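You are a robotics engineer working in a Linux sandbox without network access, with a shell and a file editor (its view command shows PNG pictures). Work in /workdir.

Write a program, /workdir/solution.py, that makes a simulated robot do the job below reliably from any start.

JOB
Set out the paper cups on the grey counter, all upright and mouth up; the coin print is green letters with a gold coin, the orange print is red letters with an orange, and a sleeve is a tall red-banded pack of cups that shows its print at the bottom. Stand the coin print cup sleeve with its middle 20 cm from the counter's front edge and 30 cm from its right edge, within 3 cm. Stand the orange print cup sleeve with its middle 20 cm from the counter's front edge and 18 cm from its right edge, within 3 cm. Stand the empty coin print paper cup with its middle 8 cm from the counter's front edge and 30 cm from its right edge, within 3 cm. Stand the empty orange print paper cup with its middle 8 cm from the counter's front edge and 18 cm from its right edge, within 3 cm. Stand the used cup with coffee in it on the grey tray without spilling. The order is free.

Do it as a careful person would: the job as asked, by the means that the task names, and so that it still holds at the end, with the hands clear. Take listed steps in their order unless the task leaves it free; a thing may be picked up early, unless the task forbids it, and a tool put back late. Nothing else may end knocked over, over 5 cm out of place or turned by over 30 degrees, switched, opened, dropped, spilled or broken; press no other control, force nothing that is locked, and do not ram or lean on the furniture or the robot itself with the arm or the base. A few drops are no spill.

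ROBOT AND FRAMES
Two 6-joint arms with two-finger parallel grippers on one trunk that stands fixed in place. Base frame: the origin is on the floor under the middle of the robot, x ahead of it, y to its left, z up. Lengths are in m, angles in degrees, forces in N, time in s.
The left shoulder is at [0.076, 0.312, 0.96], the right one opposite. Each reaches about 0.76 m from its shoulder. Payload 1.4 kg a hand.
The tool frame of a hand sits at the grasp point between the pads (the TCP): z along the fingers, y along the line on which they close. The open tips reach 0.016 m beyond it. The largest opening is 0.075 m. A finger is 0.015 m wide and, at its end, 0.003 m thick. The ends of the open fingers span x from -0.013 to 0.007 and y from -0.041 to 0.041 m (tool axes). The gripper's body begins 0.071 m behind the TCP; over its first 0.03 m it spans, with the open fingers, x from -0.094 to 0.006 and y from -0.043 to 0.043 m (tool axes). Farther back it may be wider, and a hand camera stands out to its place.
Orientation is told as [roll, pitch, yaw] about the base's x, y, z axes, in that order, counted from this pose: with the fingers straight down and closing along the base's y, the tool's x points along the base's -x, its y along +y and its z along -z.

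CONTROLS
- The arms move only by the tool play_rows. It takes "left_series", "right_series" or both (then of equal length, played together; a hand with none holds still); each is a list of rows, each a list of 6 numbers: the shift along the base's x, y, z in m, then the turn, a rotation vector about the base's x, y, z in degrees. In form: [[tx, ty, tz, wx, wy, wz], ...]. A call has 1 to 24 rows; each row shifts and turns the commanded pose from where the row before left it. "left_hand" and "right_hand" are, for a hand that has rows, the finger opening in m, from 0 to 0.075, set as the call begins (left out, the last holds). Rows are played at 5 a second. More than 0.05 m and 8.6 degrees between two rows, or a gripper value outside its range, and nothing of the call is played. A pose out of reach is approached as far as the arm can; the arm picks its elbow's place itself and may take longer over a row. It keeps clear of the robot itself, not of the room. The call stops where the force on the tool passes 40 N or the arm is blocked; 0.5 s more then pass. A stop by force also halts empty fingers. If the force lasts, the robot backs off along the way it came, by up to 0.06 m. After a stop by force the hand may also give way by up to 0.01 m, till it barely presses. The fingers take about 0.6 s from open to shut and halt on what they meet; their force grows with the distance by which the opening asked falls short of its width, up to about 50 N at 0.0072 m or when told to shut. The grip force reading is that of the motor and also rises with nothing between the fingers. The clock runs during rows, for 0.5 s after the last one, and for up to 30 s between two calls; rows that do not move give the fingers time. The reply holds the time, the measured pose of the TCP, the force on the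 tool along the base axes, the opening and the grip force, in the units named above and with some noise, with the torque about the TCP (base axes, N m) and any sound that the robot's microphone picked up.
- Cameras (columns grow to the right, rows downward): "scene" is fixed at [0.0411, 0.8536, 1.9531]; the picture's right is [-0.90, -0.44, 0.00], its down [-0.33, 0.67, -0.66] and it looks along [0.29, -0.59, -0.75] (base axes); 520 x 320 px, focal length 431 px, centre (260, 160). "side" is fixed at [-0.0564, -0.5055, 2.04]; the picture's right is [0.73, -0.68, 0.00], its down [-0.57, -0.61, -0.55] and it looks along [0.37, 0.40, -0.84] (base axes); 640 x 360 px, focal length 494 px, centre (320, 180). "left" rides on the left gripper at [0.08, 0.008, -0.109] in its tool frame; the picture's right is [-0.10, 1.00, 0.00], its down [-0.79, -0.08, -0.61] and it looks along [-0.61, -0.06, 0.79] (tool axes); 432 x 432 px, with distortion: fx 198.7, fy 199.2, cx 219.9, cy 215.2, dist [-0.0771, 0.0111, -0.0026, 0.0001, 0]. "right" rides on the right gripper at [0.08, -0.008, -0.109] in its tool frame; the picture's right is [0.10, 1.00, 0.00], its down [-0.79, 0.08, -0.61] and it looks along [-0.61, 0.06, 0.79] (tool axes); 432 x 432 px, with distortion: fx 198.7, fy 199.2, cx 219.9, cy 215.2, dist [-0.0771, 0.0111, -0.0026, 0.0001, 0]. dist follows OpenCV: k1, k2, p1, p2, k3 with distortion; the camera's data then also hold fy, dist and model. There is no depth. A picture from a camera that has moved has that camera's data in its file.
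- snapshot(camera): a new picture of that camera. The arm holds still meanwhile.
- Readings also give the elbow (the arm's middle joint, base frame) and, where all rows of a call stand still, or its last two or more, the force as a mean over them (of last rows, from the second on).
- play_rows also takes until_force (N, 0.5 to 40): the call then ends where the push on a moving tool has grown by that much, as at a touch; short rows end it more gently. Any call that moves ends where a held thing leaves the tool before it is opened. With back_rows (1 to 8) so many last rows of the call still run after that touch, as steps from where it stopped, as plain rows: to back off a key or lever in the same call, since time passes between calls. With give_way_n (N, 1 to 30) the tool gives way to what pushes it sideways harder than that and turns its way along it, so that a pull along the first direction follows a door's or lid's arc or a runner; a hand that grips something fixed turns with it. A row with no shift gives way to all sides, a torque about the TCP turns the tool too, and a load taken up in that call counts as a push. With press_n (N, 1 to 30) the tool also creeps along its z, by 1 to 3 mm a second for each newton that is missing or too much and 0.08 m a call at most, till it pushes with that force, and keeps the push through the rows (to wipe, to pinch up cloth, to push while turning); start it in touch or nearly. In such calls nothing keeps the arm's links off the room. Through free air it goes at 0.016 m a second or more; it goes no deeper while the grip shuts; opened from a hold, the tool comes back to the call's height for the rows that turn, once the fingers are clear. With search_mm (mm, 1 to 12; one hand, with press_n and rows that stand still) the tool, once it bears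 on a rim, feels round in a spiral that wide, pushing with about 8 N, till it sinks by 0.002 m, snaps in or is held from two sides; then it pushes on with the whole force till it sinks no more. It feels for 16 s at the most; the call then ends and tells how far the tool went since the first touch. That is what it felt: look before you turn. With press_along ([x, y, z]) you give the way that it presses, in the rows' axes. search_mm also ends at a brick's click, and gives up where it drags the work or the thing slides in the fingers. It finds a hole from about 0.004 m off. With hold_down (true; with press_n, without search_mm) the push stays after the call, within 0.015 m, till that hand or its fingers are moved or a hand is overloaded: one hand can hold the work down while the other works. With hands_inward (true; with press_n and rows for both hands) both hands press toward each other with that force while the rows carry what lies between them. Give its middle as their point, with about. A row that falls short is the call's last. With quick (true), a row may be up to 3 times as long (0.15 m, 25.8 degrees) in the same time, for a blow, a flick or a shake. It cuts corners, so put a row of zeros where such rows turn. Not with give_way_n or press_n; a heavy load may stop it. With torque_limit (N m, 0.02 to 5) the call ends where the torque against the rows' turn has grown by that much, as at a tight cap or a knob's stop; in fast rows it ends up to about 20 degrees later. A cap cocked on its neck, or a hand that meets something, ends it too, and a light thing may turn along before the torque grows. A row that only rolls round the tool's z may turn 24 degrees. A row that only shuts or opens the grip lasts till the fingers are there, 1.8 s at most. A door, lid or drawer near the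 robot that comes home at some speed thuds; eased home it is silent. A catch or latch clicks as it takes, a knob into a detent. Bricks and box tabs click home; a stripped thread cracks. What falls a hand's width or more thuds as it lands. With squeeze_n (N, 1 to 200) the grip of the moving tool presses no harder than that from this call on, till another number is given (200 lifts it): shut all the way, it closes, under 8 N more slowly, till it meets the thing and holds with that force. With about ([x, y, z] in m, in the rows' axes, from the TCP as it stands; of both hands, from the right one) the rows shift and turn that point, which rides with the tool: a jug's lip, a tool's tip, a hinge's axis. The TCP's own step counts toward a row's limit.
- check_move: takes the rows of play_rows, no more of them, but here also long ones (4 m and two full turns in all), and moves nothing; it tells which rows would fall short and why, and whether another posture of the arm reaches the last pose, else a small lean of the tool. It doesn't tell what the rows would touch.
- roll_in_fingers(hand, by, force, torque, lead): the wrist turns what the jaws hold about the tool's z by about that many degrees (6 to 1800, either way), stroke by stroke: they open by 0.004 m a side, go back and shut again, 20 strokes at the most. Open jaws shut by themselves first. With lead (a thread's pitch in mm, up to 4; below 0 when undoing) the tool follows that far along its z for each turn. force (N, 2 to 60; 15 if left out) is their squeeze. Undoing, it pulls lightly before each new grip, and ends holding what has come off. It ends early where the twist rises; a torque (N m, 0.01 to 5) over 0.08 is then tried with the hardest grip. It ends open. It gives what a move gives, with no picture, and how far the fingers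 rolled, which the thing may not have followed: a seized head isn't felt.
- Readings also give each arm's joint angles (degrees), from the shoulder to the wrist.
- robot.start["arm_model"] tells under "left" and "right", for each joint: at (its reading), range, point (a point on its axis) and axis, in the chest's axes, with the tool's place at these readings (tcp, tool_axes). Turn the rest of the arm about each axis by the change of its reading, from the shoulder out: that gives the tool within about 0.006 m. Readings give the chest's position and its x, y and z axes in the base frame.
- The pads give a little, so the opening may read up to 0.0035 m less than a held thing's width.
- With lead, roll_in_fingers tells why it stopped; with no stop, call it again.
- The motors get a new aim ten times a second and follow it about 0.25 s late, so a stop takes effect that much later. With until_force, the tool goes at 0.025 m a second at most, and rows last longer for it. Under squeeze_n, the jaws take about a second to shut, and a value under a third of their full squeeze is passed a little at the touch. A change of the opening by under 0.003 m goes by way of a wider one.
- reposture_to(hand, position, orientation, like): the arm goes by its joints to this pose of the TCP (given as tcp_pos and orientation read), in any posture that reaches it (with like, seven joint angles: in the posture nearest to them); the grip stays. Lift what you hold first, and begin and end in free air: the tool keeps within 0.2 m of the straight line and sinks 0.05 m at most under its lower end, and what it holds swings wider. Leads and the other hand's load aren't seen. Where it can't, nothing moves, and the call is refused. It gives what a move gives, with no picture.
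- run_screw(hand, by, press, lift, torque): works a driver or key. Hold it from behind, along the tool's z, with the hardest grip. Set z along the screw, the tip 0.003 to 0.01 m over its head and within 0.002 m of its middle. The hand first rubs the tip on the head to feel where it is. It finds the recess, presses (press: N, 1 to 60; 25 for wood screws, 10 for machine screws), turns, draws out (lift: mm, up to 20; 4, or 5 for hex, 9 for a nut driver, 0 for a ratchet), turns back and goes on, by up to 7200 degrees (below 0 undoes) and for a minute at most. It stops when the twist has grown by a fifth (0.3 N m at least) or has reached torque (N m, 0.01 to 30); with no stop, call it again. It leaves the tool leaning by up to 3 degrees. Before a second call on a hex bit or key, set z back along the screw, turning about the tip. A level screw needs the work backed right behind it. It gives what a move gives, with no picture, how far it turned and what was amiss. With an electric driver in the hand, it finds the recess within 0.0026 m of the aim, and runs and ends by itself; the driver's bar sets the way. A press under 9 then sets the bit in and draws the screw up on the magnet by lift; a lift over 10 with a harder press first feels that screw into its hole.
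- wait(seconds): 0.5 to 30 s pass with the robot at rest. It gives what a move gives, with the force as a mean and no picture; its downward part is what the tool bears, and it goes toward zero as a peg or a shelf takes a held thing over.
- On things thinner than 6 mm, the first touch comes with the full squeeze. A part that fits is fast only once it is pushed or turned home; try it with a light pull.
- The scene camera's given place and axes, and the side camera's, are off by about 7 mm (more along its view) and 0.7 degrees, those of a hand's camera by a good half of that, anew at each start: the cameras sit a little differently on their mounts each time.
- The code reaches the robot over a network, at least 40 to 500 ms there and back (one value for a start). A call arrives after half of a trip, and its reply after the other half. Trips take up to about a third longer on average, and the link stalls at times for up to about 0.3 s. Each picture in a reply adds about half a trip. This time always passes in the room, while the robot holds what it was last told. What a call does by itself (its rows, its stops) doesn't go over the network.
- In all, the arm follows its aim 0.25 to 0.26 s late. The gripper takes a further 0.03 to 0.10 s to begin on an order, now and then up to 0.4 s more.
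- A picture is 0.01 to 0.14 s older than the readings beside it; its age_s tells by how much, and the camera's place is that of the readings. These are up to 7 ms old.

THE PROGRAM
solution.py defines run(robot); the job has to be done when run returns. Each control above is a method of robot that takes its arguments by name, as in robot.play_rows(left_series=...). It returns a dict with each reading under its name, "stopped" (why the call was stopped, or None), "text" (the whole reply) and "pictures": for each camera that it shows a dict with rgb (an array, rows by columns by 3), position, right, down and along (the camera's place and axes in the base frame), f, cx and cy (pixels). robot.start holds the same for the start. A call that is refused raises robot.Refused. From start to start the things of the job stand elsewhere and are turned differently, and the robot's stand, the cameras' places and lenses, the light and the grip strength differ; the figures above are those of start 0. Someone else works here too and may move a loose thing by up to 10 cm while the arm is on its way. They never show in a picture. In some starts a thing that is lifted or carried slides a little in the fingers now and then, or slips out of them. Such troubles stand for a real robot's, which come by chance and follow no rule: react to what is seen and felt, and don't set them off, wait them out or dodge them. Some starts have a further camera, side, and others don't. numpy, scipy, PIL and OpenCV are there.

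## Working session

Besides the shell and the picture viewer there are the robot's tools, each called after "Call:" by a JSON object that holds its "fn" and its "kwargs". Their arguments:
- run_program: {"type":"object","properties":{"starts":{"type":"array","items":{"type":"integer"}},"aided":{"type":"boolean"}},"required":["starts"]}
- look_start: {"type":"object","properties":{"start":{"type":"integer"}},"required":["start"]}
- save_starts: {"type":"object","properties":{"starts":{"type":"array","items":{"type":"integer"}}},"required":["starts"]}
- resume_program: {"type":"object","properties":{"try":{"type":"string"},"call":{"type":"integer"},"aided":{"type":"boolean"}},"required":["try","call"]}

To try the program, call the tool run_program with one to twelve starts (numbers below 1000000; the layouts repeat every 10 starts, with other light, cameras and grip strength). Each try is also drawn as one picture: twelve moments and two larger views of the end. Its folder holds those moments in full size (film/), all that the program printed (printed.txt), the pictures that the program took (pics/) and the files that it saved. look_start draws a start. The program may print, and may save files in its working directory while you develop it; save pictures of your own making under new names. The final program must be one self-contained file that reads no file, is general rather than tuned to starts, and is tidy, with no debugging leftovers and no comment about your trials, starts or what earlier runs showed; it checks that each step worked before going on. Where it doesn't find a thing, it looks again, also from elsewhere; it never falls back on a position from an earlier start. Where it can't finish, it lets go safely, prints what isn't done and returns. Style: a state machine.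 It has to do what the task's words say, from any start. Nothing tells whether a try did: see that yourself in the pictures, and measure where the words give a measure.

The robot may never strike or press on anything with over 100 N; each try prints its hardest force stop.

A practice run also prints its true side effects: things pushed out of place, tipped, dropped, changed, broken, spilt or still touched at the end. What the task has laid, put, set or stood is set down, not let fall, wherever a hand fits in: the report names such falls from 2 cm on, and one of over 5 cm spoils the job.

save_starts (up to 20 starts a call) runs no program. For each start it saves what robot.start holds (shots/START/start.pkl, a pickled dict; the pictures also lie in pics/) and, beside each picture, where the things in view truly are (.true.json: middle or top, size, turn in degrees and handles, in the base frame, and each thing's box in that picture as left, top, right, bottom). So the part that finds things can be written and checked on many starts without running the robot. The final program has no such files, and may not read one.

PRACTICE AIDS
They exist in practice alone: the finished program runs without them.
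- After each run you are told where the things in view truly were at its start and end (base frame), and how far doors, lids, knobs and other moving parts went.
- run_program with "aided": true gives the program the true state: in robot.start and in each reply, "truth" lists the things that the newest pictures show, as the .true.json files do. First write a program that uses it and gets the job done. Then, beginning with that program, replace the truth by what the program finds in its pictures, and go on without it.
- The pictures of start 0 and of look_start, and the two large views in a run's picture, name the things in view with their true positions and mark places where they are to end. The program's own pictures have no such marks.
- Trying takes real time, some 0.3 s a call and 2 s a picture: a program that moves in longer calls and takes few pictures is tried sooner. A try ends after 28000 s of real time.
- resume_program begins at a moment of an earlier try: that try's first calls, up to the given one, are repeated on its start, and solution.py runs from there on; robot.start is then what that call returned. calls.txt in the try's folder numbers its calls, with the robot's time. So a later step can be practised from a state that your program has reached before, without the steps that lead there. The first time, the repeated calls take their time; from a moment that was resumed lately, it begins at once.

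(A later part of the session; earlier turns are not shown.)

```bash
cd /workdir/dev; cat p2_view.py; sed -n 1,140p p3_world.py; ls surv | head -60; cat surveyset.py
```

```text
# ---------------------------------------------------------------- things and their outlines

FOOT_RADIUS, TAPER, RIM_RADIUS, RIM_BEAD = 0.0256, 0.112, 0.0365, 0.0015
CUP_HEIGHT, SLEEVE_HEIGHT = 0.079, 0.206
BAND_RADIUS, BAND_SPAN = 0.0372, (0.585, 0.835)   # the span is in shares of the sleeve's height
ANY_EDGE, DARK_INSIDE, BRIGHT_INSIDE, RED_INSIDE = range(4)
FINGER_EDGES = (   # start, end, number of points and outward direction, in the tool frame
    ((0.006, 0.0378, 0.016), (-0.003, 0.0380, 0.016), 4, (0, -1, 0)),
    ((-0.008, 0.0377, 0.013), (-0.034, 0.0389, -0.0155), 12, (0, -1, 0)),
    ((0.007, 0.0397, 0.013), (0.007, 0.0432, -0.007), 12, (0, 1, 0)),
)
FINGER_CORNERS = np.array([   # in the tool frame, with y counted from the finger's inner face
    [0.007, 0, 0.016], [-0.005, 0, 0.016], [0.007, 0.003, 0.016], [0.007, 0.022, -0.05], [0.007, 0.023, -0.07],
    [0.007, 0.005, -0.085], [-0.094, 0.004, -0.057]])
BODY_CORNERS = [np.array(list(itertools.product(*spans))) for spans in (
    ((-0.06, 0.007), (-0.045, 0.045), (-0.085, -0.066)), ((-0.06, -0.01), (-0.027, 0.027), (-0.125, -0.085)))]


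def wall_radius(height):
    return FOOT_RADIUS + TAPER * height


def level_direction(angle):
    return np.stack([np.cos(angle), np.sin(angle), np.zeros_like(angle)], -1)


def stretch(start, end, count, outward, sort=ANY_EDGE):
    """A straight piece of outline: points, tangents, outward directions and the sort of edge."""
    return (np.linspace(start, end, count), np.tile(unit(np.subtract(end, start)), (count, 1)),
            np.tile(outward, (count, 1)), np.full(count, sort))


def join(pieces):
    return [np.concatenate(part) for part in zip(*pieces)]


def outline(eye, foot, height):
    """What an eye sees of the outline of an upright cup or sleeve, and of a sleeve's band."""
    to_eye = eye - foot
    distance, facing = max(np.hypot(*to_eye[:2]), 0.045), np.arctan2(to_eye[1], to_eye[0])
    pieces = []

    def flanks(low, high, radius, taper, count, sort=ANY_EDGE):
        half = np.arccos(np.clip((radius + taper * to_eye[2]) / distance, -1, 1))
        for out in level_direction(facing + np.array([-half, half])):
            ends = [foot + z * UP + (radius + taper * z) * out for z in (low, high)]
            pieces.append(stretch(*ends, count, out, sort))
        return half

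    def arc(z, radius, angles, outward, sort=ANY_EDGE):
        out = level_direction(facing + angles)
        pieces.append((foot + z * UP + radius * out, np.cross(UP, out), np.tile(outward, (len(out), 1)),
                       np.full(len(out), sort)))

    half = flanks(0.006, 0.068, FOOT_RADIUS, TAPER, 14)
    arc(0, FOOT_RADIUS, np.linspace(-0.85, 0.85, 14) * half, -UP)
    half = np.arccos(RIM_RADIUS / distance)
    if height > 2 * CUP_HEIGHT:
        low, high = np.multiply(BAND_SPAN, height)
        flanks(CUP_HEIGHT + 0.006, low - 0.004, RIM_RADIUS - 0.0003, 0, 7)
        flanks(low + 0.003, high - 0.003, BAND_RADIUS, 0, 10, RED_INSIDE)
        flanks(high + 0.004, height - 0.004, RIM_RADIUS - 0.0003, 0, 5)
        arc(low, BAND_RADIUS, np.linspace(-0.8, 0.8, 8) * half, -UP, RED_INSIDE)
        arc(high, BAND_RADIUS, np.linspace(-0.8, 0.8, 8) * half, UP, RED_INSIDE)
    span = np.linspace(-1, 1, 20)
    out = level_direction(facing + (np.pi + span * 1.1 * (np.pi - half) if to_eye[2] > height else span * half))
    bead = foot + (height - RIM_BEAD) * UP + (RIM_RADIUS - RIM_BEAD) * out
    outward = unit(np.cross(np.cross(UP, out), bead - eye))
    outward *= np.sign((outward * (bead - foot - (height - 0.01) * UP)).sum(-1, keepdims=True))
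    pieces.append((bead + RIM_BEAD * outward, np.cross(UP, out), outward, np.full(len(out), ANY_EDGE)))
    return join(pieces)


def finger_outline():
    """Edges of the open fingers near their tips, in the tool frame."""
    pieces = []
    for sign in (-1, 1):
        mirror = np.array([1, sign, 1])
        for start, end, count, outward in FINGER_EDGES:
            pieces.append(stretch(start * mirror, end * mirror, count, outward * mirror, DARK_INSIDE))
    return join(pieces)


def crosses(eye, points, foot, height, radius):
    """Whether the line of sight to each point runs through an upright cylinder: (anywhere, before the point)."""
    ray, to_axis = points - eye, foot[:2] - eye[:2]
    length = (ray[..., :2] ** 2).sum(-1) + 1e-9
    nearest = ray[..., :2] @ to_axis / length
    inside = radius ** 2 - to_axis @ to_axis + nearest ** 2 * length
    half = np.sqrt(np.maximum(inside, 0) / length)
    enter, leave = (eye[2] - foot[2] + (nearest + s * half) * ray[..., 2] for s in (-1, 1))
    hit = (inside > 0) & (nearest > 0) & (np.minimum(enter, leave) < height + 0.002) & (np.maximum(enter, leave) > 0)
    return hit, hit & (nearest < 1)


# ---------------------------------------------------------------- pictures

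def read(image, uv):
    """Values of an image at pixel places of any shape."""
    flat = np.ascontiguousarray(uv, np.float32).reshape(-1, 2)
    padded = np.resize(flat, (-(-len(flat) // 512), 512, 2))
    values = cv2.remap(image, padded, None, cv2.INTER_LINEAR, borderMode=cv2.BORDER_REPLICATE)
    return values.reshape((-1,) + image.shape[2:])[:len(flat)].reshape(uv.shape[:-1] + image.shape[2:])


class View:
    """One picture with its lens, its pose and the colour maps that the searches read."""

    def __init__(self, name, picture):
        self.name = name
        self.rgb = cv2.GaussianBlur(np.asarray(picture["rgb"], np.float32), (0, 0), 0.7)
        self.size = np.array(self.rgb.shape[1::-1])
        self.focal = np.array([picture["f"], picture.get("fy", picture["f"])], float)
        self.centre = np.array([picture["cx"], picture["cy"]], float)
        self.dist = np.array(picture.get("dist", np.zeros(5)), float)
        axes = np.array([picture["right"], picture["down"], picture["along"]], float).T
        self.given = np.array(picture["position"], float), Rotation.from_matrix(axes).as_matrix()
        self.eye, self.axes = self.given
        self.pivot = self.eye           # the point about which errors of the pose turn
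        self.stray = np.zeros(6)        # shift and turn that belong to this picture alone
        self.joints = self.tool = None  # for a hand's camera: joint readings and true tool pose
        self.support = {}               # per outline: the share in sight and the trust in its edges
        self.blocked = np.zeros(self.rgb.shape[:2], np.float32)
        light = self.rgb.mean(2)
        channels = np.dstack([light, 0.7 * (self.rgb[..., 2] - self.rgb[..., 0]), 0.4 * (self.rgb[..., 0] - self.rgb[..., 1])])
        level = 8 * (cv2.GaussianBlur(light, (0, 0), 4)[..., None] + 8)
        self.slope = [cv2.Sobel(channels, -1, 1, 0) / level, cv2.Sobel(channels, -1, 0, 1) / level]

    def project(self, points):
        local = (points - self.eye) @ self.axes
        depth = np.maximum(local[..., 2], 0.01)
        x, y = np.clip(local[..., 0] / depth, -5, 5), np.clip(local[..., 1] / depth, -5, 5)
        k1, k2, p1, p2, k3 = self.dist
        r = x * x + y * y
        gain = 1 + r * (k1 + r * (k2 + r * k3))
        uv = np.stack([x * gain + 2 * p1 * x * y + p2 * (r + 2 * x * x),
                       y * gain + p1 * (r + 2 * y * y) + 2 * p2 * x * y], -1)
        return np.where(local[..., 2:] > 0.01, uv * self.focal + self.centre, -1000.0)

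    def shows(self, uv):
        """Whether these places lie in the picture and are not covered by the robot."""
        return np.all((uv >= 3) & (uv <= self.size - 4), -1) & (read(self.blocked, uv) < 0.5)

    def block(self, centres, radii):
        """Marks what these balls cover."""
        local = (centres - self.eye) @ self.axes
        for uv, (x, y, z), radius in zip(self.project(centres), local, radii):
            if z > 0.03 and np.hypot(x, y) < 2 * z:
                cv2.circle(self.blocked, tuple(uv.round().astype(int).tolist()), int(self.focal[0] * (radius + 0.025) / z), 1.0, -1)

    def block_own_hand(self, opening):
        """Marks what the hand that carries this camera covers."""
        tcp, axes = self.tool
        finger = FINGER_CORNERS + (0, opening / 2, 0)
        for corners in (finger, finger * (1, -1, 1), *BODY_CORNERS):
            hull = cv2.convexHull(self.project(tcp + corners @ axes.T).round().astype(np.int32))
            cv2.fillConvexPoly(self.blocked, hull, 1.0)
            cv2.polylines(self.blocked, [hull], True, 1.0, 6)

    def read_colours(self, counter):
        """Maps of what each pixel looks like, judged against the counter's colour."""
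        colour = (self.rgb + 3) / (counter + 3)
        red, green, blue = np.moveaxis(np.log(colour), -1, 0)
        self.light = colour.mean(2).astype(np.float32)
        cool = cv2.GaussianBlur(blue - red, (0, 0), 0.8)
        lit = ramp(colour.max(2), 0.3, 0.45).astype(np.float32)
        paper = ramp(cool, 0.02, 0.04) * ramp(cool, 0.35, 0.25)
        ink = ramp(np.maximum(red, green) - np.minimum(green, blue), 0.055, 0.1)
        cup = cv2.morphologyEx((np.maximum(paper, ink) * lit).astype(np.float32), cv2.MORPH_CLOSE, np.ones((3, 3)))
        self.cup = (2 * cup - 1) * lit
        self.band = (2 * ramp(red - green, 0.4, 0.7) - 1).astype(np.float32)
        self.grey = (ramp(np.abs(cool - 0.01), 0.08, 0.05) * lit).astype(np.float32)
        self.inks = np.dstack([ramp(green - red, 0.08, 0.2) * ramp(green - blue, 0.0, 0.1) * lit,
                               ramp(red - green, 0.12, 0.3) * lit]).astype(np.float32)

    def normals(self, points, tangents, outward):
        """Pixel places of outline points and the outward normals of the outline there."""
        uv = self.project(points)
        normal = unit(self.project(points + 1e-4 * tangents) - uv)[..., ::-1] * (1, -1)
        side = ((self.project(points + 1e-4 * outward) - uv) * normal).sum(-1, keepdims=True)
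        return uv, np.where(side < 0, -normal, normal)

    def edge_strength(self, uv, normal, sort):
        """Contrast across the normals at these places, and the part of it that a clean edge would have."""
        du, dv = (read(slope, uv) for slope in self.slope)
        across = du * normal[..., :1] + dv * normal[..., 1:]
        along = np.linalg.norm(du * normal[..., 1:] - dv * normal[..., :1], axis=-1)
        strength = np.choose(sort, [np.linalg.norm(across, axis=-1), across[..., 0], -across[..., 0], -across[..., 2]])
        clean = np.maximum(strength - along, 0) ** 2
        return strength, clean / (clean + 0.012 ** 2)

    def find_edges(self, uv, normal, sort, spread):
        """Offset along each normal to the edge within about `spread` pixels, and the trust in it."""
        reach = np.ceil(2.5 * spread) + 1
        steps = np.arange(-reach, reach + 0.1, 0.5)
        strength, clean = self.edge_strength(uv[:, None] + steps[:, None] * normal[:, None], normal[:, None], sort[:, None])
        before, here, after = strength[:, :-2], strength[:, 1:-1], strength[:, 2:]
        peak = (here > before) & (here >= after)
        offset = steps[1:-1] + peak * 0.25 * (before - after) / np.minimum(before - 2 * here + after, -1e-9)
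        weight = peak * clean[:, 1:-1] * np.exp(-0.5 * (offset / spread) ** 2)
        total = weight.sum(1)
        return (weight * offset).sum(1) / (total + 1e-9), total / (total + 0.15)

    def pull(self, points, normal):
        """Pixels by which each point's image moves along its normal per metre along x, y and z."""
        moved = self.project(points[:, None] + 1e-4 * np.eye(3)) - self.project(points)[:, None]
        return (moved * normal[:, None]).sum(-1) / 1e-4


def calibrate_mount(view, tool):
    """Shift of a hand's camera, in the tool frame, that puts the open fingers where the picture shows them."""
    tcp, axes = tool
    points, tangents, outward, sort = finger_outline()
    points, tangents, outward = tcp + points @ axes.T, tangents @ axes.T, outward @ axes.T
    _, normal = view.normals(points, tangents, outward)
    steps = np.arange(-0.012, 0.0121, 0.001)
    shifts = np.array(list(itertools.product(steps, steps, steps[::3]))) @ view.axes.T
    uv = view.project(points - shifts[:, None])
    light = np.log(view.rgb.mean(2) + 8)
    contrast = np.tanh(3 * (read(light, uv + 2 * normal) - read(light, uv - 2 * normal))).mean(1)
    shift = shifts[np.argmax(contrast - 3 * np.linalg.norm(shifts, axis=1))]
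    for spread in (2, 2, 1.5, 1, 1):
        offset, trust = view.find_edges(view.project(points - shift), normal, sort, spread)
        slope = -view.pull(points - shift, normal)
        weighed = slope.T * trust
        shift = shift + np.linalg.solve(weighed @ slope + np.eye(3) / 0.004 ** 2, weighed @ offset - shift / 0.004 ** 2)
    return axes.T @ shift


# ---------------------------------------------------------------- the world as the pictures show it

SIDES = ("left", "right")
TRAY_HALF, TRAY_RIM, TRAY_FLOOR = np.array([0.215, 0.16]), 0.022, 0.004
EDGE_INSET = 0.004   # the counter's lit top ends this far inside its edges
WORK_AREA = ((0.24, 0.90), (-0.55, 0.62))
HAND_STRAY = np.array([0.0022] * 3 + [np.radians(0.4)] * 3)
FIXED_STRAY = np.array([0.0007] * 3 + [np.radians(0.03)] * 3)
COARSE, FINE = (4, 3, 2.5, 2, 1.5, 1.5, 1, 1), (2, 1.5, 1.5, 1, 1)


def grid(xs, ys, step):
    return np.stack(np.meshgrid(np.arange(xs[0], xs[1] + 1e-6, step), np.arange(ys[0], ys[1] + 1e-6, step)), -1).reshape(-1, 2)


def patch(middle, radius, step):
    return middle + grid((-radius, radius), (-radius, radius), step)


def at_height(xy, z):
    return np.concatenate([xy, np.broadcast_to(z, np.shape(xy)[:-1])[..., None]], -1)


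def flat_turn(angle):
    return about(2, angle)[..., :2, :2]


def rectangle_room(xy, half):
    over = np.abs(xy) - half
    return -np.linalg.norm(np.maximum(over, 0), axis=-1) - np.minimum(over.max(-1), 0)


class Belief:
    """Named groups of numbers with a joint covariance; a fit moves `value`, `accept` makes it the new prior."""

    def __init__(self):
        self.index = {}
        self.mean = self.value = np.zeros(0)
        self.cov = self.fitted = np.zeros((0, 0))

    def __getitem__(self, key):
        return self.value[self.index[key]]

    def reset(self, key, value, spread):
        if key not in self.index:
            self.index[key] = slice(len(self.mean), len(self.mean) + len(value))
            self.mean, self.value = np.append(self.mean, value), np.append(self.value, value)
            self.cov = np.pad(self.cov, (0, len(value)))
        own = self.index[key]
        self.mean[own] = self.value[own] = value
        self.cov[own], self.cov[:, own] = 0, 0
        self.cov[own, own] = spread if np.ndim(spread) == 2 else np.diag(np.square(spread))
        self.fitted = self.cov.copy()

    def loosen(self, key, spread):
        self.cov[self.index[key], self.index[key]] += np.diag(np.square(spread))

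    def accept(self):
        self.mean, self.cov = self.value.copy(), self.fitted.copy()


@dataclass
class Match:
    xy: np.ndarray
    quality: float
    sight: float


@dataclass(eq=False)
class Thing:
    """A cup or a sleeve; its place and height are kept in the belief."""
    sleeve: bool
    role: str = ""
    floor: float = COUNTER_Z
    held: bool = False
    moved: bool = False   # found in a new place, where it has yet to be measured from all cameras
    alarms: int = 0       # how often it has seemed to be gone from its place
    inks: np.ndarray = field(default_factory=lambda: np.zeros(2))   # green and red print seen
    coffee: float = 0.0


class World:
    """Cups, sleeves, counter and tray, together with the errors of the arms' readings and of the cameras."""

    def __init__(self, start):
        self.belief = Belief()
        self.things = []
        self.tray = None
        self.colour = {}
        self.shoulder, self.given_mount, self.mount = {}, {}, {}
        self.mount_shifts = {side: [] for side in SIDES}
        self.random = np.random.default_rng(0)
        for side in SIDES:
            joints = start["arm_model"][side]["point"]
            self.shoulder[side] = np.add(start["chest position"], [joints[0][0], joints[0][1], joints[1][2]])
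            tcp, axes = read_pose(start, side)
            view = View(side, start["pictures"][side])
            self.given_mount[side] = axes.T @ (view.eye - tcp), axes.T @ view.axes
            self.belief.reset(side, np.zeros(9), self.arm_prior(side))
        self.fixed = sorted(name for name in start["pictures"] if name not in SIDES)
        for name in self.fixed:
            self.belief.reset(name, np.zeros(6), [0.007] * 3 + [np.radians(0.6)] * 3)

    # --- arms: offsets of the six joints and a shift of the shoulder

    def arm_prior(self, side):
        """Joint offsets of a few degrees that leave the TCP nearly right when the fingers point down."""
        self.belief.reset(side, np.zeros(9), np.ones(9))
        cov = np.diag(np.square([*np.radians([0.7, 1.0, 1.6, 4.5, 2.2, 2.2]), 0.025, 0.012, 0.012]))
        slope = self.arm_slope(side, np.radians([0, 25, 95, 60, 0, 0]))[:3]
        return cov - cov @ slope.T @ np.linalg.inv(slope @ cov @ slope.T + 0.007 ** 2 * np.eye(3)) @ slope @ cov

    def true_pose(self, side, joints):
        """Where the tool truly is at these joint readings."""
        errors = self.belief[side]
        return forward(self.shoulder[side] + errors[6:], joints + errors[:6])

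    def balls(self, side, joints):
        errors = self.belief[side]
        return robot_balls(self.shoulder[side] + errors[6:], joints + errors[:6])

    def joints_for(self, side, tcp, axes):
        """The joint readings at which the tool truly has this pose."""
        errors = self.belief[side]
        return inverse(self.shoulder[side] + errors[6:], tcp, axes) - errors[:6]

    def arm_slope(self, side, joints):
        """How the tool's shift and turn depend on the arm's errors."""
        tcp, axes = self.true_pose(side, joints + 1e-5 * np.eye(7, 6, -1))
        change = np.hstack([tcp[1:] - tcp[0], turn_of(axes[1:] @ axes[0].T)]).T / 1e-5
        return np.hstack([change, np.eye(6, 3)])

    # --- pictures

    def view(self, name, picture, joints, openings):
        """Prepares a picture; joints and openings hold the readings of both arms."""
        view = View(name, picture)
        if name in SIDES:
020_start40.pkl
020_start43.pkl
020_start44.pkl
020_start46.pkl
020_start47.pkl
026_start52.pkl
026_start55.pkl
026_start57.pkl
026_start58.pkl
026_start59.pkl
026_start60.pkl
026_start61.pkl
026_start63.pkl
027_start64.pkl
027_start65.pkl
027_start66.pkl
027_start67.pkl
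027_start68.pkl
027_start69.pkl
031_start70.pkl
031_start71.pkl
031_start72.pkl
031_start73.pkl
031_start74.pkl
031_start75.pkl
031_start76.pkl
031_start77.pkl
036_start78.pkl
036_start79.pkl
036_start80.pkl
036_start81.pkl
036_start82.pkl
036_start83.pkl
036_start84.pkl
036_start85.pkl
037_start86.pkl
037_start87.pkl
037_start88.pkl
037_start89.pkl
037_start90.pkl
037_start91.pkl
038_start90.pkl
038_start92.pkl
038_start93.pkl
038_start94.pkl
038_start95.pkl
042_start101.pkl
042_start107.pkl
042_start108.pkl
042_start109.pkl
042_start110.pkl
042_start52.pkl
042_start77.pkl
042_start90.pkl
# surveyset.py RUN : replays a run up to its first finished survey(s) and keeps the fitted views
import sys,os,runpy,pickle,numpy as np
sys.path.insert(0,'/workdir/dev')
from replay import *
d=os.path.abspath(sys.argv[1]); name=os.path.basename(d); os.makedirs('/tmp/rp_'+name,exist_ok=True); os.chdir('/tmp/rp_'+name)
S=runpy.run_path(d+'/solution.py'); R=Replay(d); V=[]
rp=S['Scene'].read_prints; nt=S['Scene'].name_things
def g(self,view): V.append(view); return rp(self,view)
def h(self):
    r=nt(self); idx=[i for i in range(R.k) if R.calls[i][0]=='snapshot'][-len(V):]
    out=dict(things=[(t.sleeve,t.role,self.foot(t),self.height(t)) for t in self.things],sure=r,views=[
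        dict(file=R.files[i],pic={k:x for k,x in R.calls[i][2]['pictures'][v.name].items() if k!='rgb'},name=v.name,eye=v.eye,axes=v.axes,blocked=np.packbits(v.blocked>.5),colour=self.counter_colour(v),
             support=[v.support.get(t,(0,0)) for t in self.things]) for i,v in zip(idx,V)])
    pickle.dump(out,open('/workdir/dev/surv/'+name+'.pkl','wb')); print(name,len(V),r); raise End
S['Scene'].read_prints=g; S['Scene'].name_things=h
try: S['run'](R)
except End: pass
```

```bash
cd /workdir/dev; cat p1_kin.py; sed -n 1,80p p4_plan.py; cat p5_arms.py
```

```text
# ---------------------------------------------------------------- arm geometry

UPPER_ARM, FOREARM, FOREARM_BEND, WRIST_LINK = 0.264, 0.2522, np.radians(13.76), 0.074
SHOULDER_OFFSET, WRIST_MOTOR = 0.02, 0.055
WRIST_TO_TCP = np.array([0.044, 0.0, 0.1663])
JOINT_LIMITS = np.radians([[-140, 140], [-85, 115], [26, 172], [-85, 85], [-85, 85], [-115, 115]])
LEVEL_TOOL = np.array([[0.0, 0.0, 1.0], [0.0, 1.0, 0.0], [-1.0, 0.0, 0.0]])
DOWN_TOOL = np.diag([-1.0, 1.0, -1.0])
FINGER_BALLS = np.array([   # x, y, z and radius in the tool frame, with the fingers open
    [0.001, 0.039, 0.011, 0.006], [0.001, 0.041, -0.012, 0.007], [0.0, 0.046, -0.035, 0.008], [-0.002, 0.05, -0.057, 0.011],
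    [-0.022, 0.041, -0.008, 0.006], [-0.048, 0.045, -0.035, 0.008], [-0.083, 0.05, -0.057, 0.012], [-0.044, 0.05, -0.057, 0.012],
    [-0.076, 0.026, -0.088, 0.02], [-0.012, 0.026, -0.088, 0.02]])
HAND_BALLS = np.vstack([FINGER_BALLS, FINGER_BALLS * (1, -1, 1, 1),
                        [[-0.044, 0, -0.115, 0.04], [0.03, 0, -0.12, 0.014], [0.056, 0, -0.12, 0.012], [0.082, 0, -0.122, 0.02]]])
LINK_SHARES = np.linspace(0, 1, 6)[:, None]


def about(axis, angle):
    """Rotation matrices about base axis 0, 1 or 2, for any array of angles."""
    i, j = (axis + 1) % 3, (axis + 2) % 3
    m = np.zeros(np.shape(angle) + (3, 3))
    m[..., axis, axis] = 1
    m[..., i, i] = m[..., j, j] = np.cos(angle)
    m[..., j, i] = np.sin(angle)
    m[..., i, j] = -m[..., j, i]
    return m


def pointing(heading, dip):
    """Tool axes with the fingers aimed at this heading, this far below level, closing sideways."""
    return about(2, heading) @ about(1, dip) @ LEVEL_TOOL


def arm_points(shoulder, q):
    """Shoulder, elbow, forearm's end and wrist centre of an arm at joint angles q."""
    upper = q[..., 1]
    fore = upper + q[..., 2] - FOREARM_BEND
    link = upper + q[..., 2] + q[..., 3]
    angles = np.stack([np.full_like(upper, np.pi / 2), upper, fore, link], -1)
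    lengths = np.array([SHOULDER_OFFSET, UPPER_ARM, FOREARM, WRIST_LINK])
    out, up = np.cumsum(lengths * np.sin(angles), -1), np.cumsum(lengths * np.cos(angles), -1)
    return shoulder + np.stack([out * np.cos(q[..., :1]), out * np.sin(q[..., :1]), up], -1)


def forward(shoulder, q):
    """TCP and tool axes at joint angles q."""
    dip = q[..., 1] + q[..., 2] + q[..., 3] - np.pi / 2
    axes = about(2, q[..., 0]) @ about(1, dip) @ about(2, q[..., 4]) @ LEVEL_TOOL @ about(2, q[..., 5])
    return arm_points(shoulder, q)[..., 3, :] + axes @ WRIST_TO_TCP, axes


def inverse(shoulder, tcp, axes):
    """Joint angles for a tool pose; a pose too far away gives a stretched arm."""
    wrist = tcp - axes @ WRIST_TO_TCP - shoulder
    swing = np.arctan2(wrist[..., 1], wrist[..., 0])
    local = about(2, -swing) @ axes
    dip = np.arctan2(-local[..., 2, 2], local[..., 0, 2])
    across = np.sin(dip)[..., None] * local[..., 0, :] + np.cos(dip)[..., None] * local[..., 2, :]
    out = np.hypot(wrist[..., 0], wrist[..., 1]) - SHOULDER_OFFSET - WRIST_LINK * np.cos(dip)
    up = wrist[..., 2] + WRIST_LINK * np.sin(dip)
    bend = np.arccos(np.clip((out ** 2 + up ** 2 - UPPER_ARM ** 2 - FOREARM ** 2) / (2 * UPPER_ARM * FOREARM), -1, 1))
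    lean = np.arctan2(out, up) - np.arctan2(FOREARM * np.sin(bend), UPPER_ARM + FOREARM * np.cos(bend))
    elbow = bend + FOREARM_BEND
    return np.stack([swing, lean, elbow, dip - lean - elbow + np.pi / 2, np.arcsin(np.clip(local[..., 1, 2], -1, 1)),
                     np.arctan2(across[..., 1], -across[..., 0])], -1)


def joint_room(q):
    """Angle left to the nearest joint limit; below zero where the pose is out of reach."""
    return np.minimum(q - JOINT_LIMITS[:, 0], JOINT_LIMITS[:, 1] - q).min(-1)


def robot_balls(shoulder, q):
    """Centres and radii of balls that stand for an arm and its hand; the upper arm's come first."""
    points, (tcp, axes) = arm_points(shoulder, q), forward(shoulder, q)
    origin, elbow, end, wrist = (points[..., k, None, :] for k in range(4))
    swung, fore = about(2, q[..., 0]), q[..., 1] + q[..., 2]
    fore_top, wrist_top = (-(swung @ about(1, angle))[..., None, :, 0] for angle in (fore, fore + q[..., 3]))
    corner = elbow + FOREARM * np.sin(FOREARM_BEND) * fore_top
    hand = tcp[..., None, :] + np.einsum("...ij,nj->...ni", axes, HAND_BALLS[:, :3])
    arm = [origin + LINK_SHARES * (elbow - origin), corner + LINK_SHARES * (end - corner), wrist, wrist + WRIST_MOTOR * wrist_top]
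    return np.concatenate([*arm, hand], -2), np.concatenate([[0.045] * 14, HAND_BALLS[:, 3]])


def read_pose(reply, side):
    axes = Rotation.from_euler("xyz", reply[side + "_orientation"], degrees=True).as_matrix() @ DOWN_TOOL
    return np.array(reply[side + "_tcp_pos"], float), axes


# ---------------------------------------------------------------- planning

GOALS = {"coin sleeve": (0.20, 0.30), "orange sleeve": (0.20, 0.18), "coin cup": (0.08, 0.30), "orange cup": (0.08, 0.18)}
PARK = {"left": np.radians([5, -45, 105, 70, 0, 0]), "right": np.radians([-5, -45, 105, 70, 0, 0])}
HEADINGS = np.radians(np.arange(-90, 90.1, 7.5))
CELL, STAND_OFF, HOVER, RISES = 0.015, 0.06, 0.012, (0.09, 0.2)
LIFT, LIFT_OVER_RIM = 0.018, 0.038
MARGINS = (0.03, 0.023, 0.018, 0.014, 0.011, 0.008, 0.005)
SHOULDER_ROOM = 0.09   # the hand's camera keeps this far from its own shoulder
ON_TRAY = 0.055        # this far inside the tray's edge a cup stands clear of the rim
SPARE_AREA = (0.27, 0.48)   # a thing waits no farther than this from the counter's front and right edges
MOST_STATES = 800      # a search for an order gives up after so many layouts
TRAY = "tray"


@dataclass(frozen=True)
class Grip:
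    """A hold from the side: the fingers' dip, the TCP's height over the foot and its lead past the thing's axis."""
    dip: float
    height: float
    lead: float
    cost: float
    duck: float = 0.0   # fingers that a thing fills leave it downward, so that a pinch cannot drag it over

    def way_back(self):
        """The distances back and the rises by which the open fingers leave a thing."""
        return (0.008, -self.duck), (0.027, 0.005 - self.duck), (STAND_OFF, HOVER)

    def tool(self, poses, floor, back=0.0, rise=0.0):
        """TCP and tool axes for a thing at x, y with the hand at a heading."""
        tcp = at_height(poses[..., :2], floor + self.height + rise) + (self.lead - back) * level_direction(poses[..., 2])
        return tcp, pointing(poses[..., 2], np.radians(self.dip))


SLEEVE_GRIPS = (Grip(13, 0.096, -0.011, 0.0, 0.016), Grip(18, 0.094, -0.011, 3.0, 0.016), Grip(8, 0.108, -0.011, 8.0, 0.016))
CUP_GRIPS = (Grip(45, 0.04, -0.008, 0.0), Grip(32, 0.045, -0.002, 2.0), Grip(60, 0.045, -0.014, 3.0), Grip(21, 0.06, -0.005, 8.0))


@dataclass
class Transfer:
    """One thing taken by one arm along a path of x, y and heading."""
    thing: Thing
    side: str
    grip: Grip
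    path: np.ndarray
    lift: float
    cost: float

    def nearest(self, pose):
        """Index of the path's step that is nearest to this x, y and heading."""
        return np.argmin(np.linalg.norm((self.path - pose) * (1, 1, 0.1), axis=1))


def rounded(xy):
    return tuple(np.round(xy, 4).tolist())


def distance_out(across, above):
    """Distance from a solid, given the distances from its side and from its top."""
    return np.hypot(np.maximum(across, 0), np.maximum(above, 0)) + np.minimum(np.maximum(across, above), 0)


def remembered(method):
    """Keeps what a method returns in its object's memory."""
    def recall(self, *arguments):
        key = (method, *arguments)
        if key not in self.memory:
            self.memory[key] = method(self, *arguments)
        return self.memory[key]
    return recall


class Planner:
    """Finds an order of transfers, and ways for the hand, that keep clear of everything as it now stands."""

    def __init__(self, world, tried=()):
        self.world, self.tried, self.memory = world, tried, {}
        self.places = {thing: rounded(world.xy(thing)) for thing in world.things}


# ---------------------------------------------------------------- moving the arms

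BACKLASH = np.radians([0.22, 0.22, 0.45, 0.42, 0.32, 0.23])   # by this much friction holds each joint behind its aim
STRETCHED_BACKLASH = np.radians([0, 0.72, 0.1, 0, 0, 0])      # and by this much more on a stretched arm
TAKE_UP, MOST_LEAD = np.radians(0.15), np.radians(2)
FAST, STEADY, SLOW, CREEP = 0.04, 0.018, 0.01, 0.005     # paces in m a row
TURN_PER_METRE = np.radians(190)
OPEN, SHUT = 0.075, 0.045
NIP, NIP_SQUEEZE = 0.0028, 25


class Stopped(Exception):
    """A move was cut short."""


class Arms:
    """Moves the arms along joint paths, leading each joint by what friction and load hold it back."""

    def __init__(self, robot, world):
        self.robot, self.world, self.reply = robot, world, robot.start
        self.aim = self.readings()
        self.lead = {side: np.zeros(6) for side in SIDES}
        self.stray = {side: np.zeros(6) for side in SIDES}   # what each hand's last picture adds to the arm's model

    def joints(self, side):
        return inverse(self.world.shoulder[side], *read_pose(self.reply, side))

    def readings(self):
        return {side: self.joints(side) for side in SIDES}

    def width(self, side):
        return self.reply[side + "_gripper_width"]

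    def is_open(self, side):
        return self.width(side) > OPEN - 0.002 and self.reply[side + "_grasp_force"] < 3

    def is_holding(self, side):
        return self.width(side) > SHUT + 0.004 and not self.is_open(side)

    def pose(self, side):
        tcp, axes = self.world.true_pose(side, self.joints(side))
        return tcp + self.stray[side][:3], turn(self.stray[side][3:]) @ axes

    def joints_for(self, side, tcp, axes):
        return self.world.joints_for(side, tcp - self.stray[side][:3], turn(-self.stray[side][3:]) @ axes)

    def play(self, side, rows, **options):
        for first in range(0, len(rows), 24):
            self.reply = self.robot.play_rows(**{side + "_series": rows[first:first + 24]}, **options)
            if self.reply["stopped"] or "out of reach" in self.reply["text"]:
                self.aim[side] = self.joints(side)
                raise Stopped(self.reply["stopped"] or "out of reach")

    def rest(self):
        self.reply = self.robot.wait(seconds=1.0)

    def set_fingers(self, side, width, **options):
        """Orders an opening while the arm stands still; only the opening read afterwards tells whether it worked."""
        with contextlib.suppress(Stopped):
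            self.play(side, [[0.0] * 6] * 7, **{side + "_hand": width}, **options)

    def shut_fingers(self, side, squeeze):
        """Shuts a hand and lets it settle; a soft cup gives way, so the fingers may lose touch with it for a moment."""
        self.set_fingers(side, SHUT, squeeze_n=squeeze)
        self.rest()

    def open_fingers(self, side):
        """Opens a hand. It does not stir for an order close to its opening, so a very wide hold is nipped tighter first."""
        for _ in range(5):
            self.set_fingers(side, OPEN)
            if self.is_open(side):
                return
            if self.width(side) > OPEN - 0.0035:
                self.set_fingers(side, self.width(side) - NIP, squeeze_n=NIP_SQUEEZE)
        raise Stopped("the fingers did not open")

    def follow(self, side, path, pace):
        """Goes through these joint readings, starting and ending softly."""
        corners = np.vstack([self.joints(side), path])
        wanted = np.vstack([*np.linspace(corners[:-1], corners[1:], 25, endpoint=False, axis=1), corners[-1]])
        reach = np.linalg.norm(forward(0, wanted[1:])[0][:, :2], axis=1, keepdims=True)
        backlashes = BACKLASH + ramp(reach, 0.27, 0.62) * STRETCHED_BACKLASH
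        lag, aims = self.aim[side] - wanted[0], [self.aim[side]]
        for step, joints, backlash in zip(np.diff(wanted, axis=0), wanted[1:], backlashes):
            lag = lag + (self.lead[side] + backlash * np.sign(step) - lag) * (1 - np.exp(-np.abs(step) / TAKE_UP))
            aims.append(joints + lag)
        steps = self.rows(side, np.array(aims))
        lengths = np.maximum(np.linalg.norm(steps[:, :3], axis=1), np.radians(np.linalg.norm(steps[:, 3:], axis=1)) / TURN_PER_METRE)
        distance = np.concatenate([[0], np.cumsum(lengths + 1e-9)])
        time = np.linspace(0, 2 * np.pi, int(1.35 * distance[-1] / pace) + 2)
        marks = distance[-1] * (time - 0.4 * np.sin(time)) / (2 * np.pi)
        self.aim[side] = aims[-1]
        self.play(side, self.rows(side, np.transpose([np.interp(marks, distance, aim) for aim in np.transpose(aims)])).tolist())
        self.lead[side] = np.clip(self.lead[side] + 0.6 * (wanted[-1] - self.joints(side)), -MOST_LEAD, MOST_LEAD)

    def rows(self, side, aims):
        tcp, axes = forward(self.world.shoulder[side], aims)
        return np.hstack([np.diff(tcp, axis=0), np.degrees(turn_of(axes[1:] @ axes[:-1].transpose(0, 2, 1)))])

    def line(self, side, tcp, axes, pace, within=np.inf):
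        """Goes straight to a true pose, with a few more tries while the TCP misses it by more than `within`."""
        shares = np.linspace(0, 1, 5)[1:, None]
        for _ in range(4):
            start, turned = self.pose(side)
            poses = start + shares * (tcp - start), turn(shares * turn_of(axes @ turned.T)) @ turned
            self.follow(side, self.joints_for(side, *poses), pace)
            if np.linalg.norm(self.pose(side)[0] - tcp) < within:
                return
```

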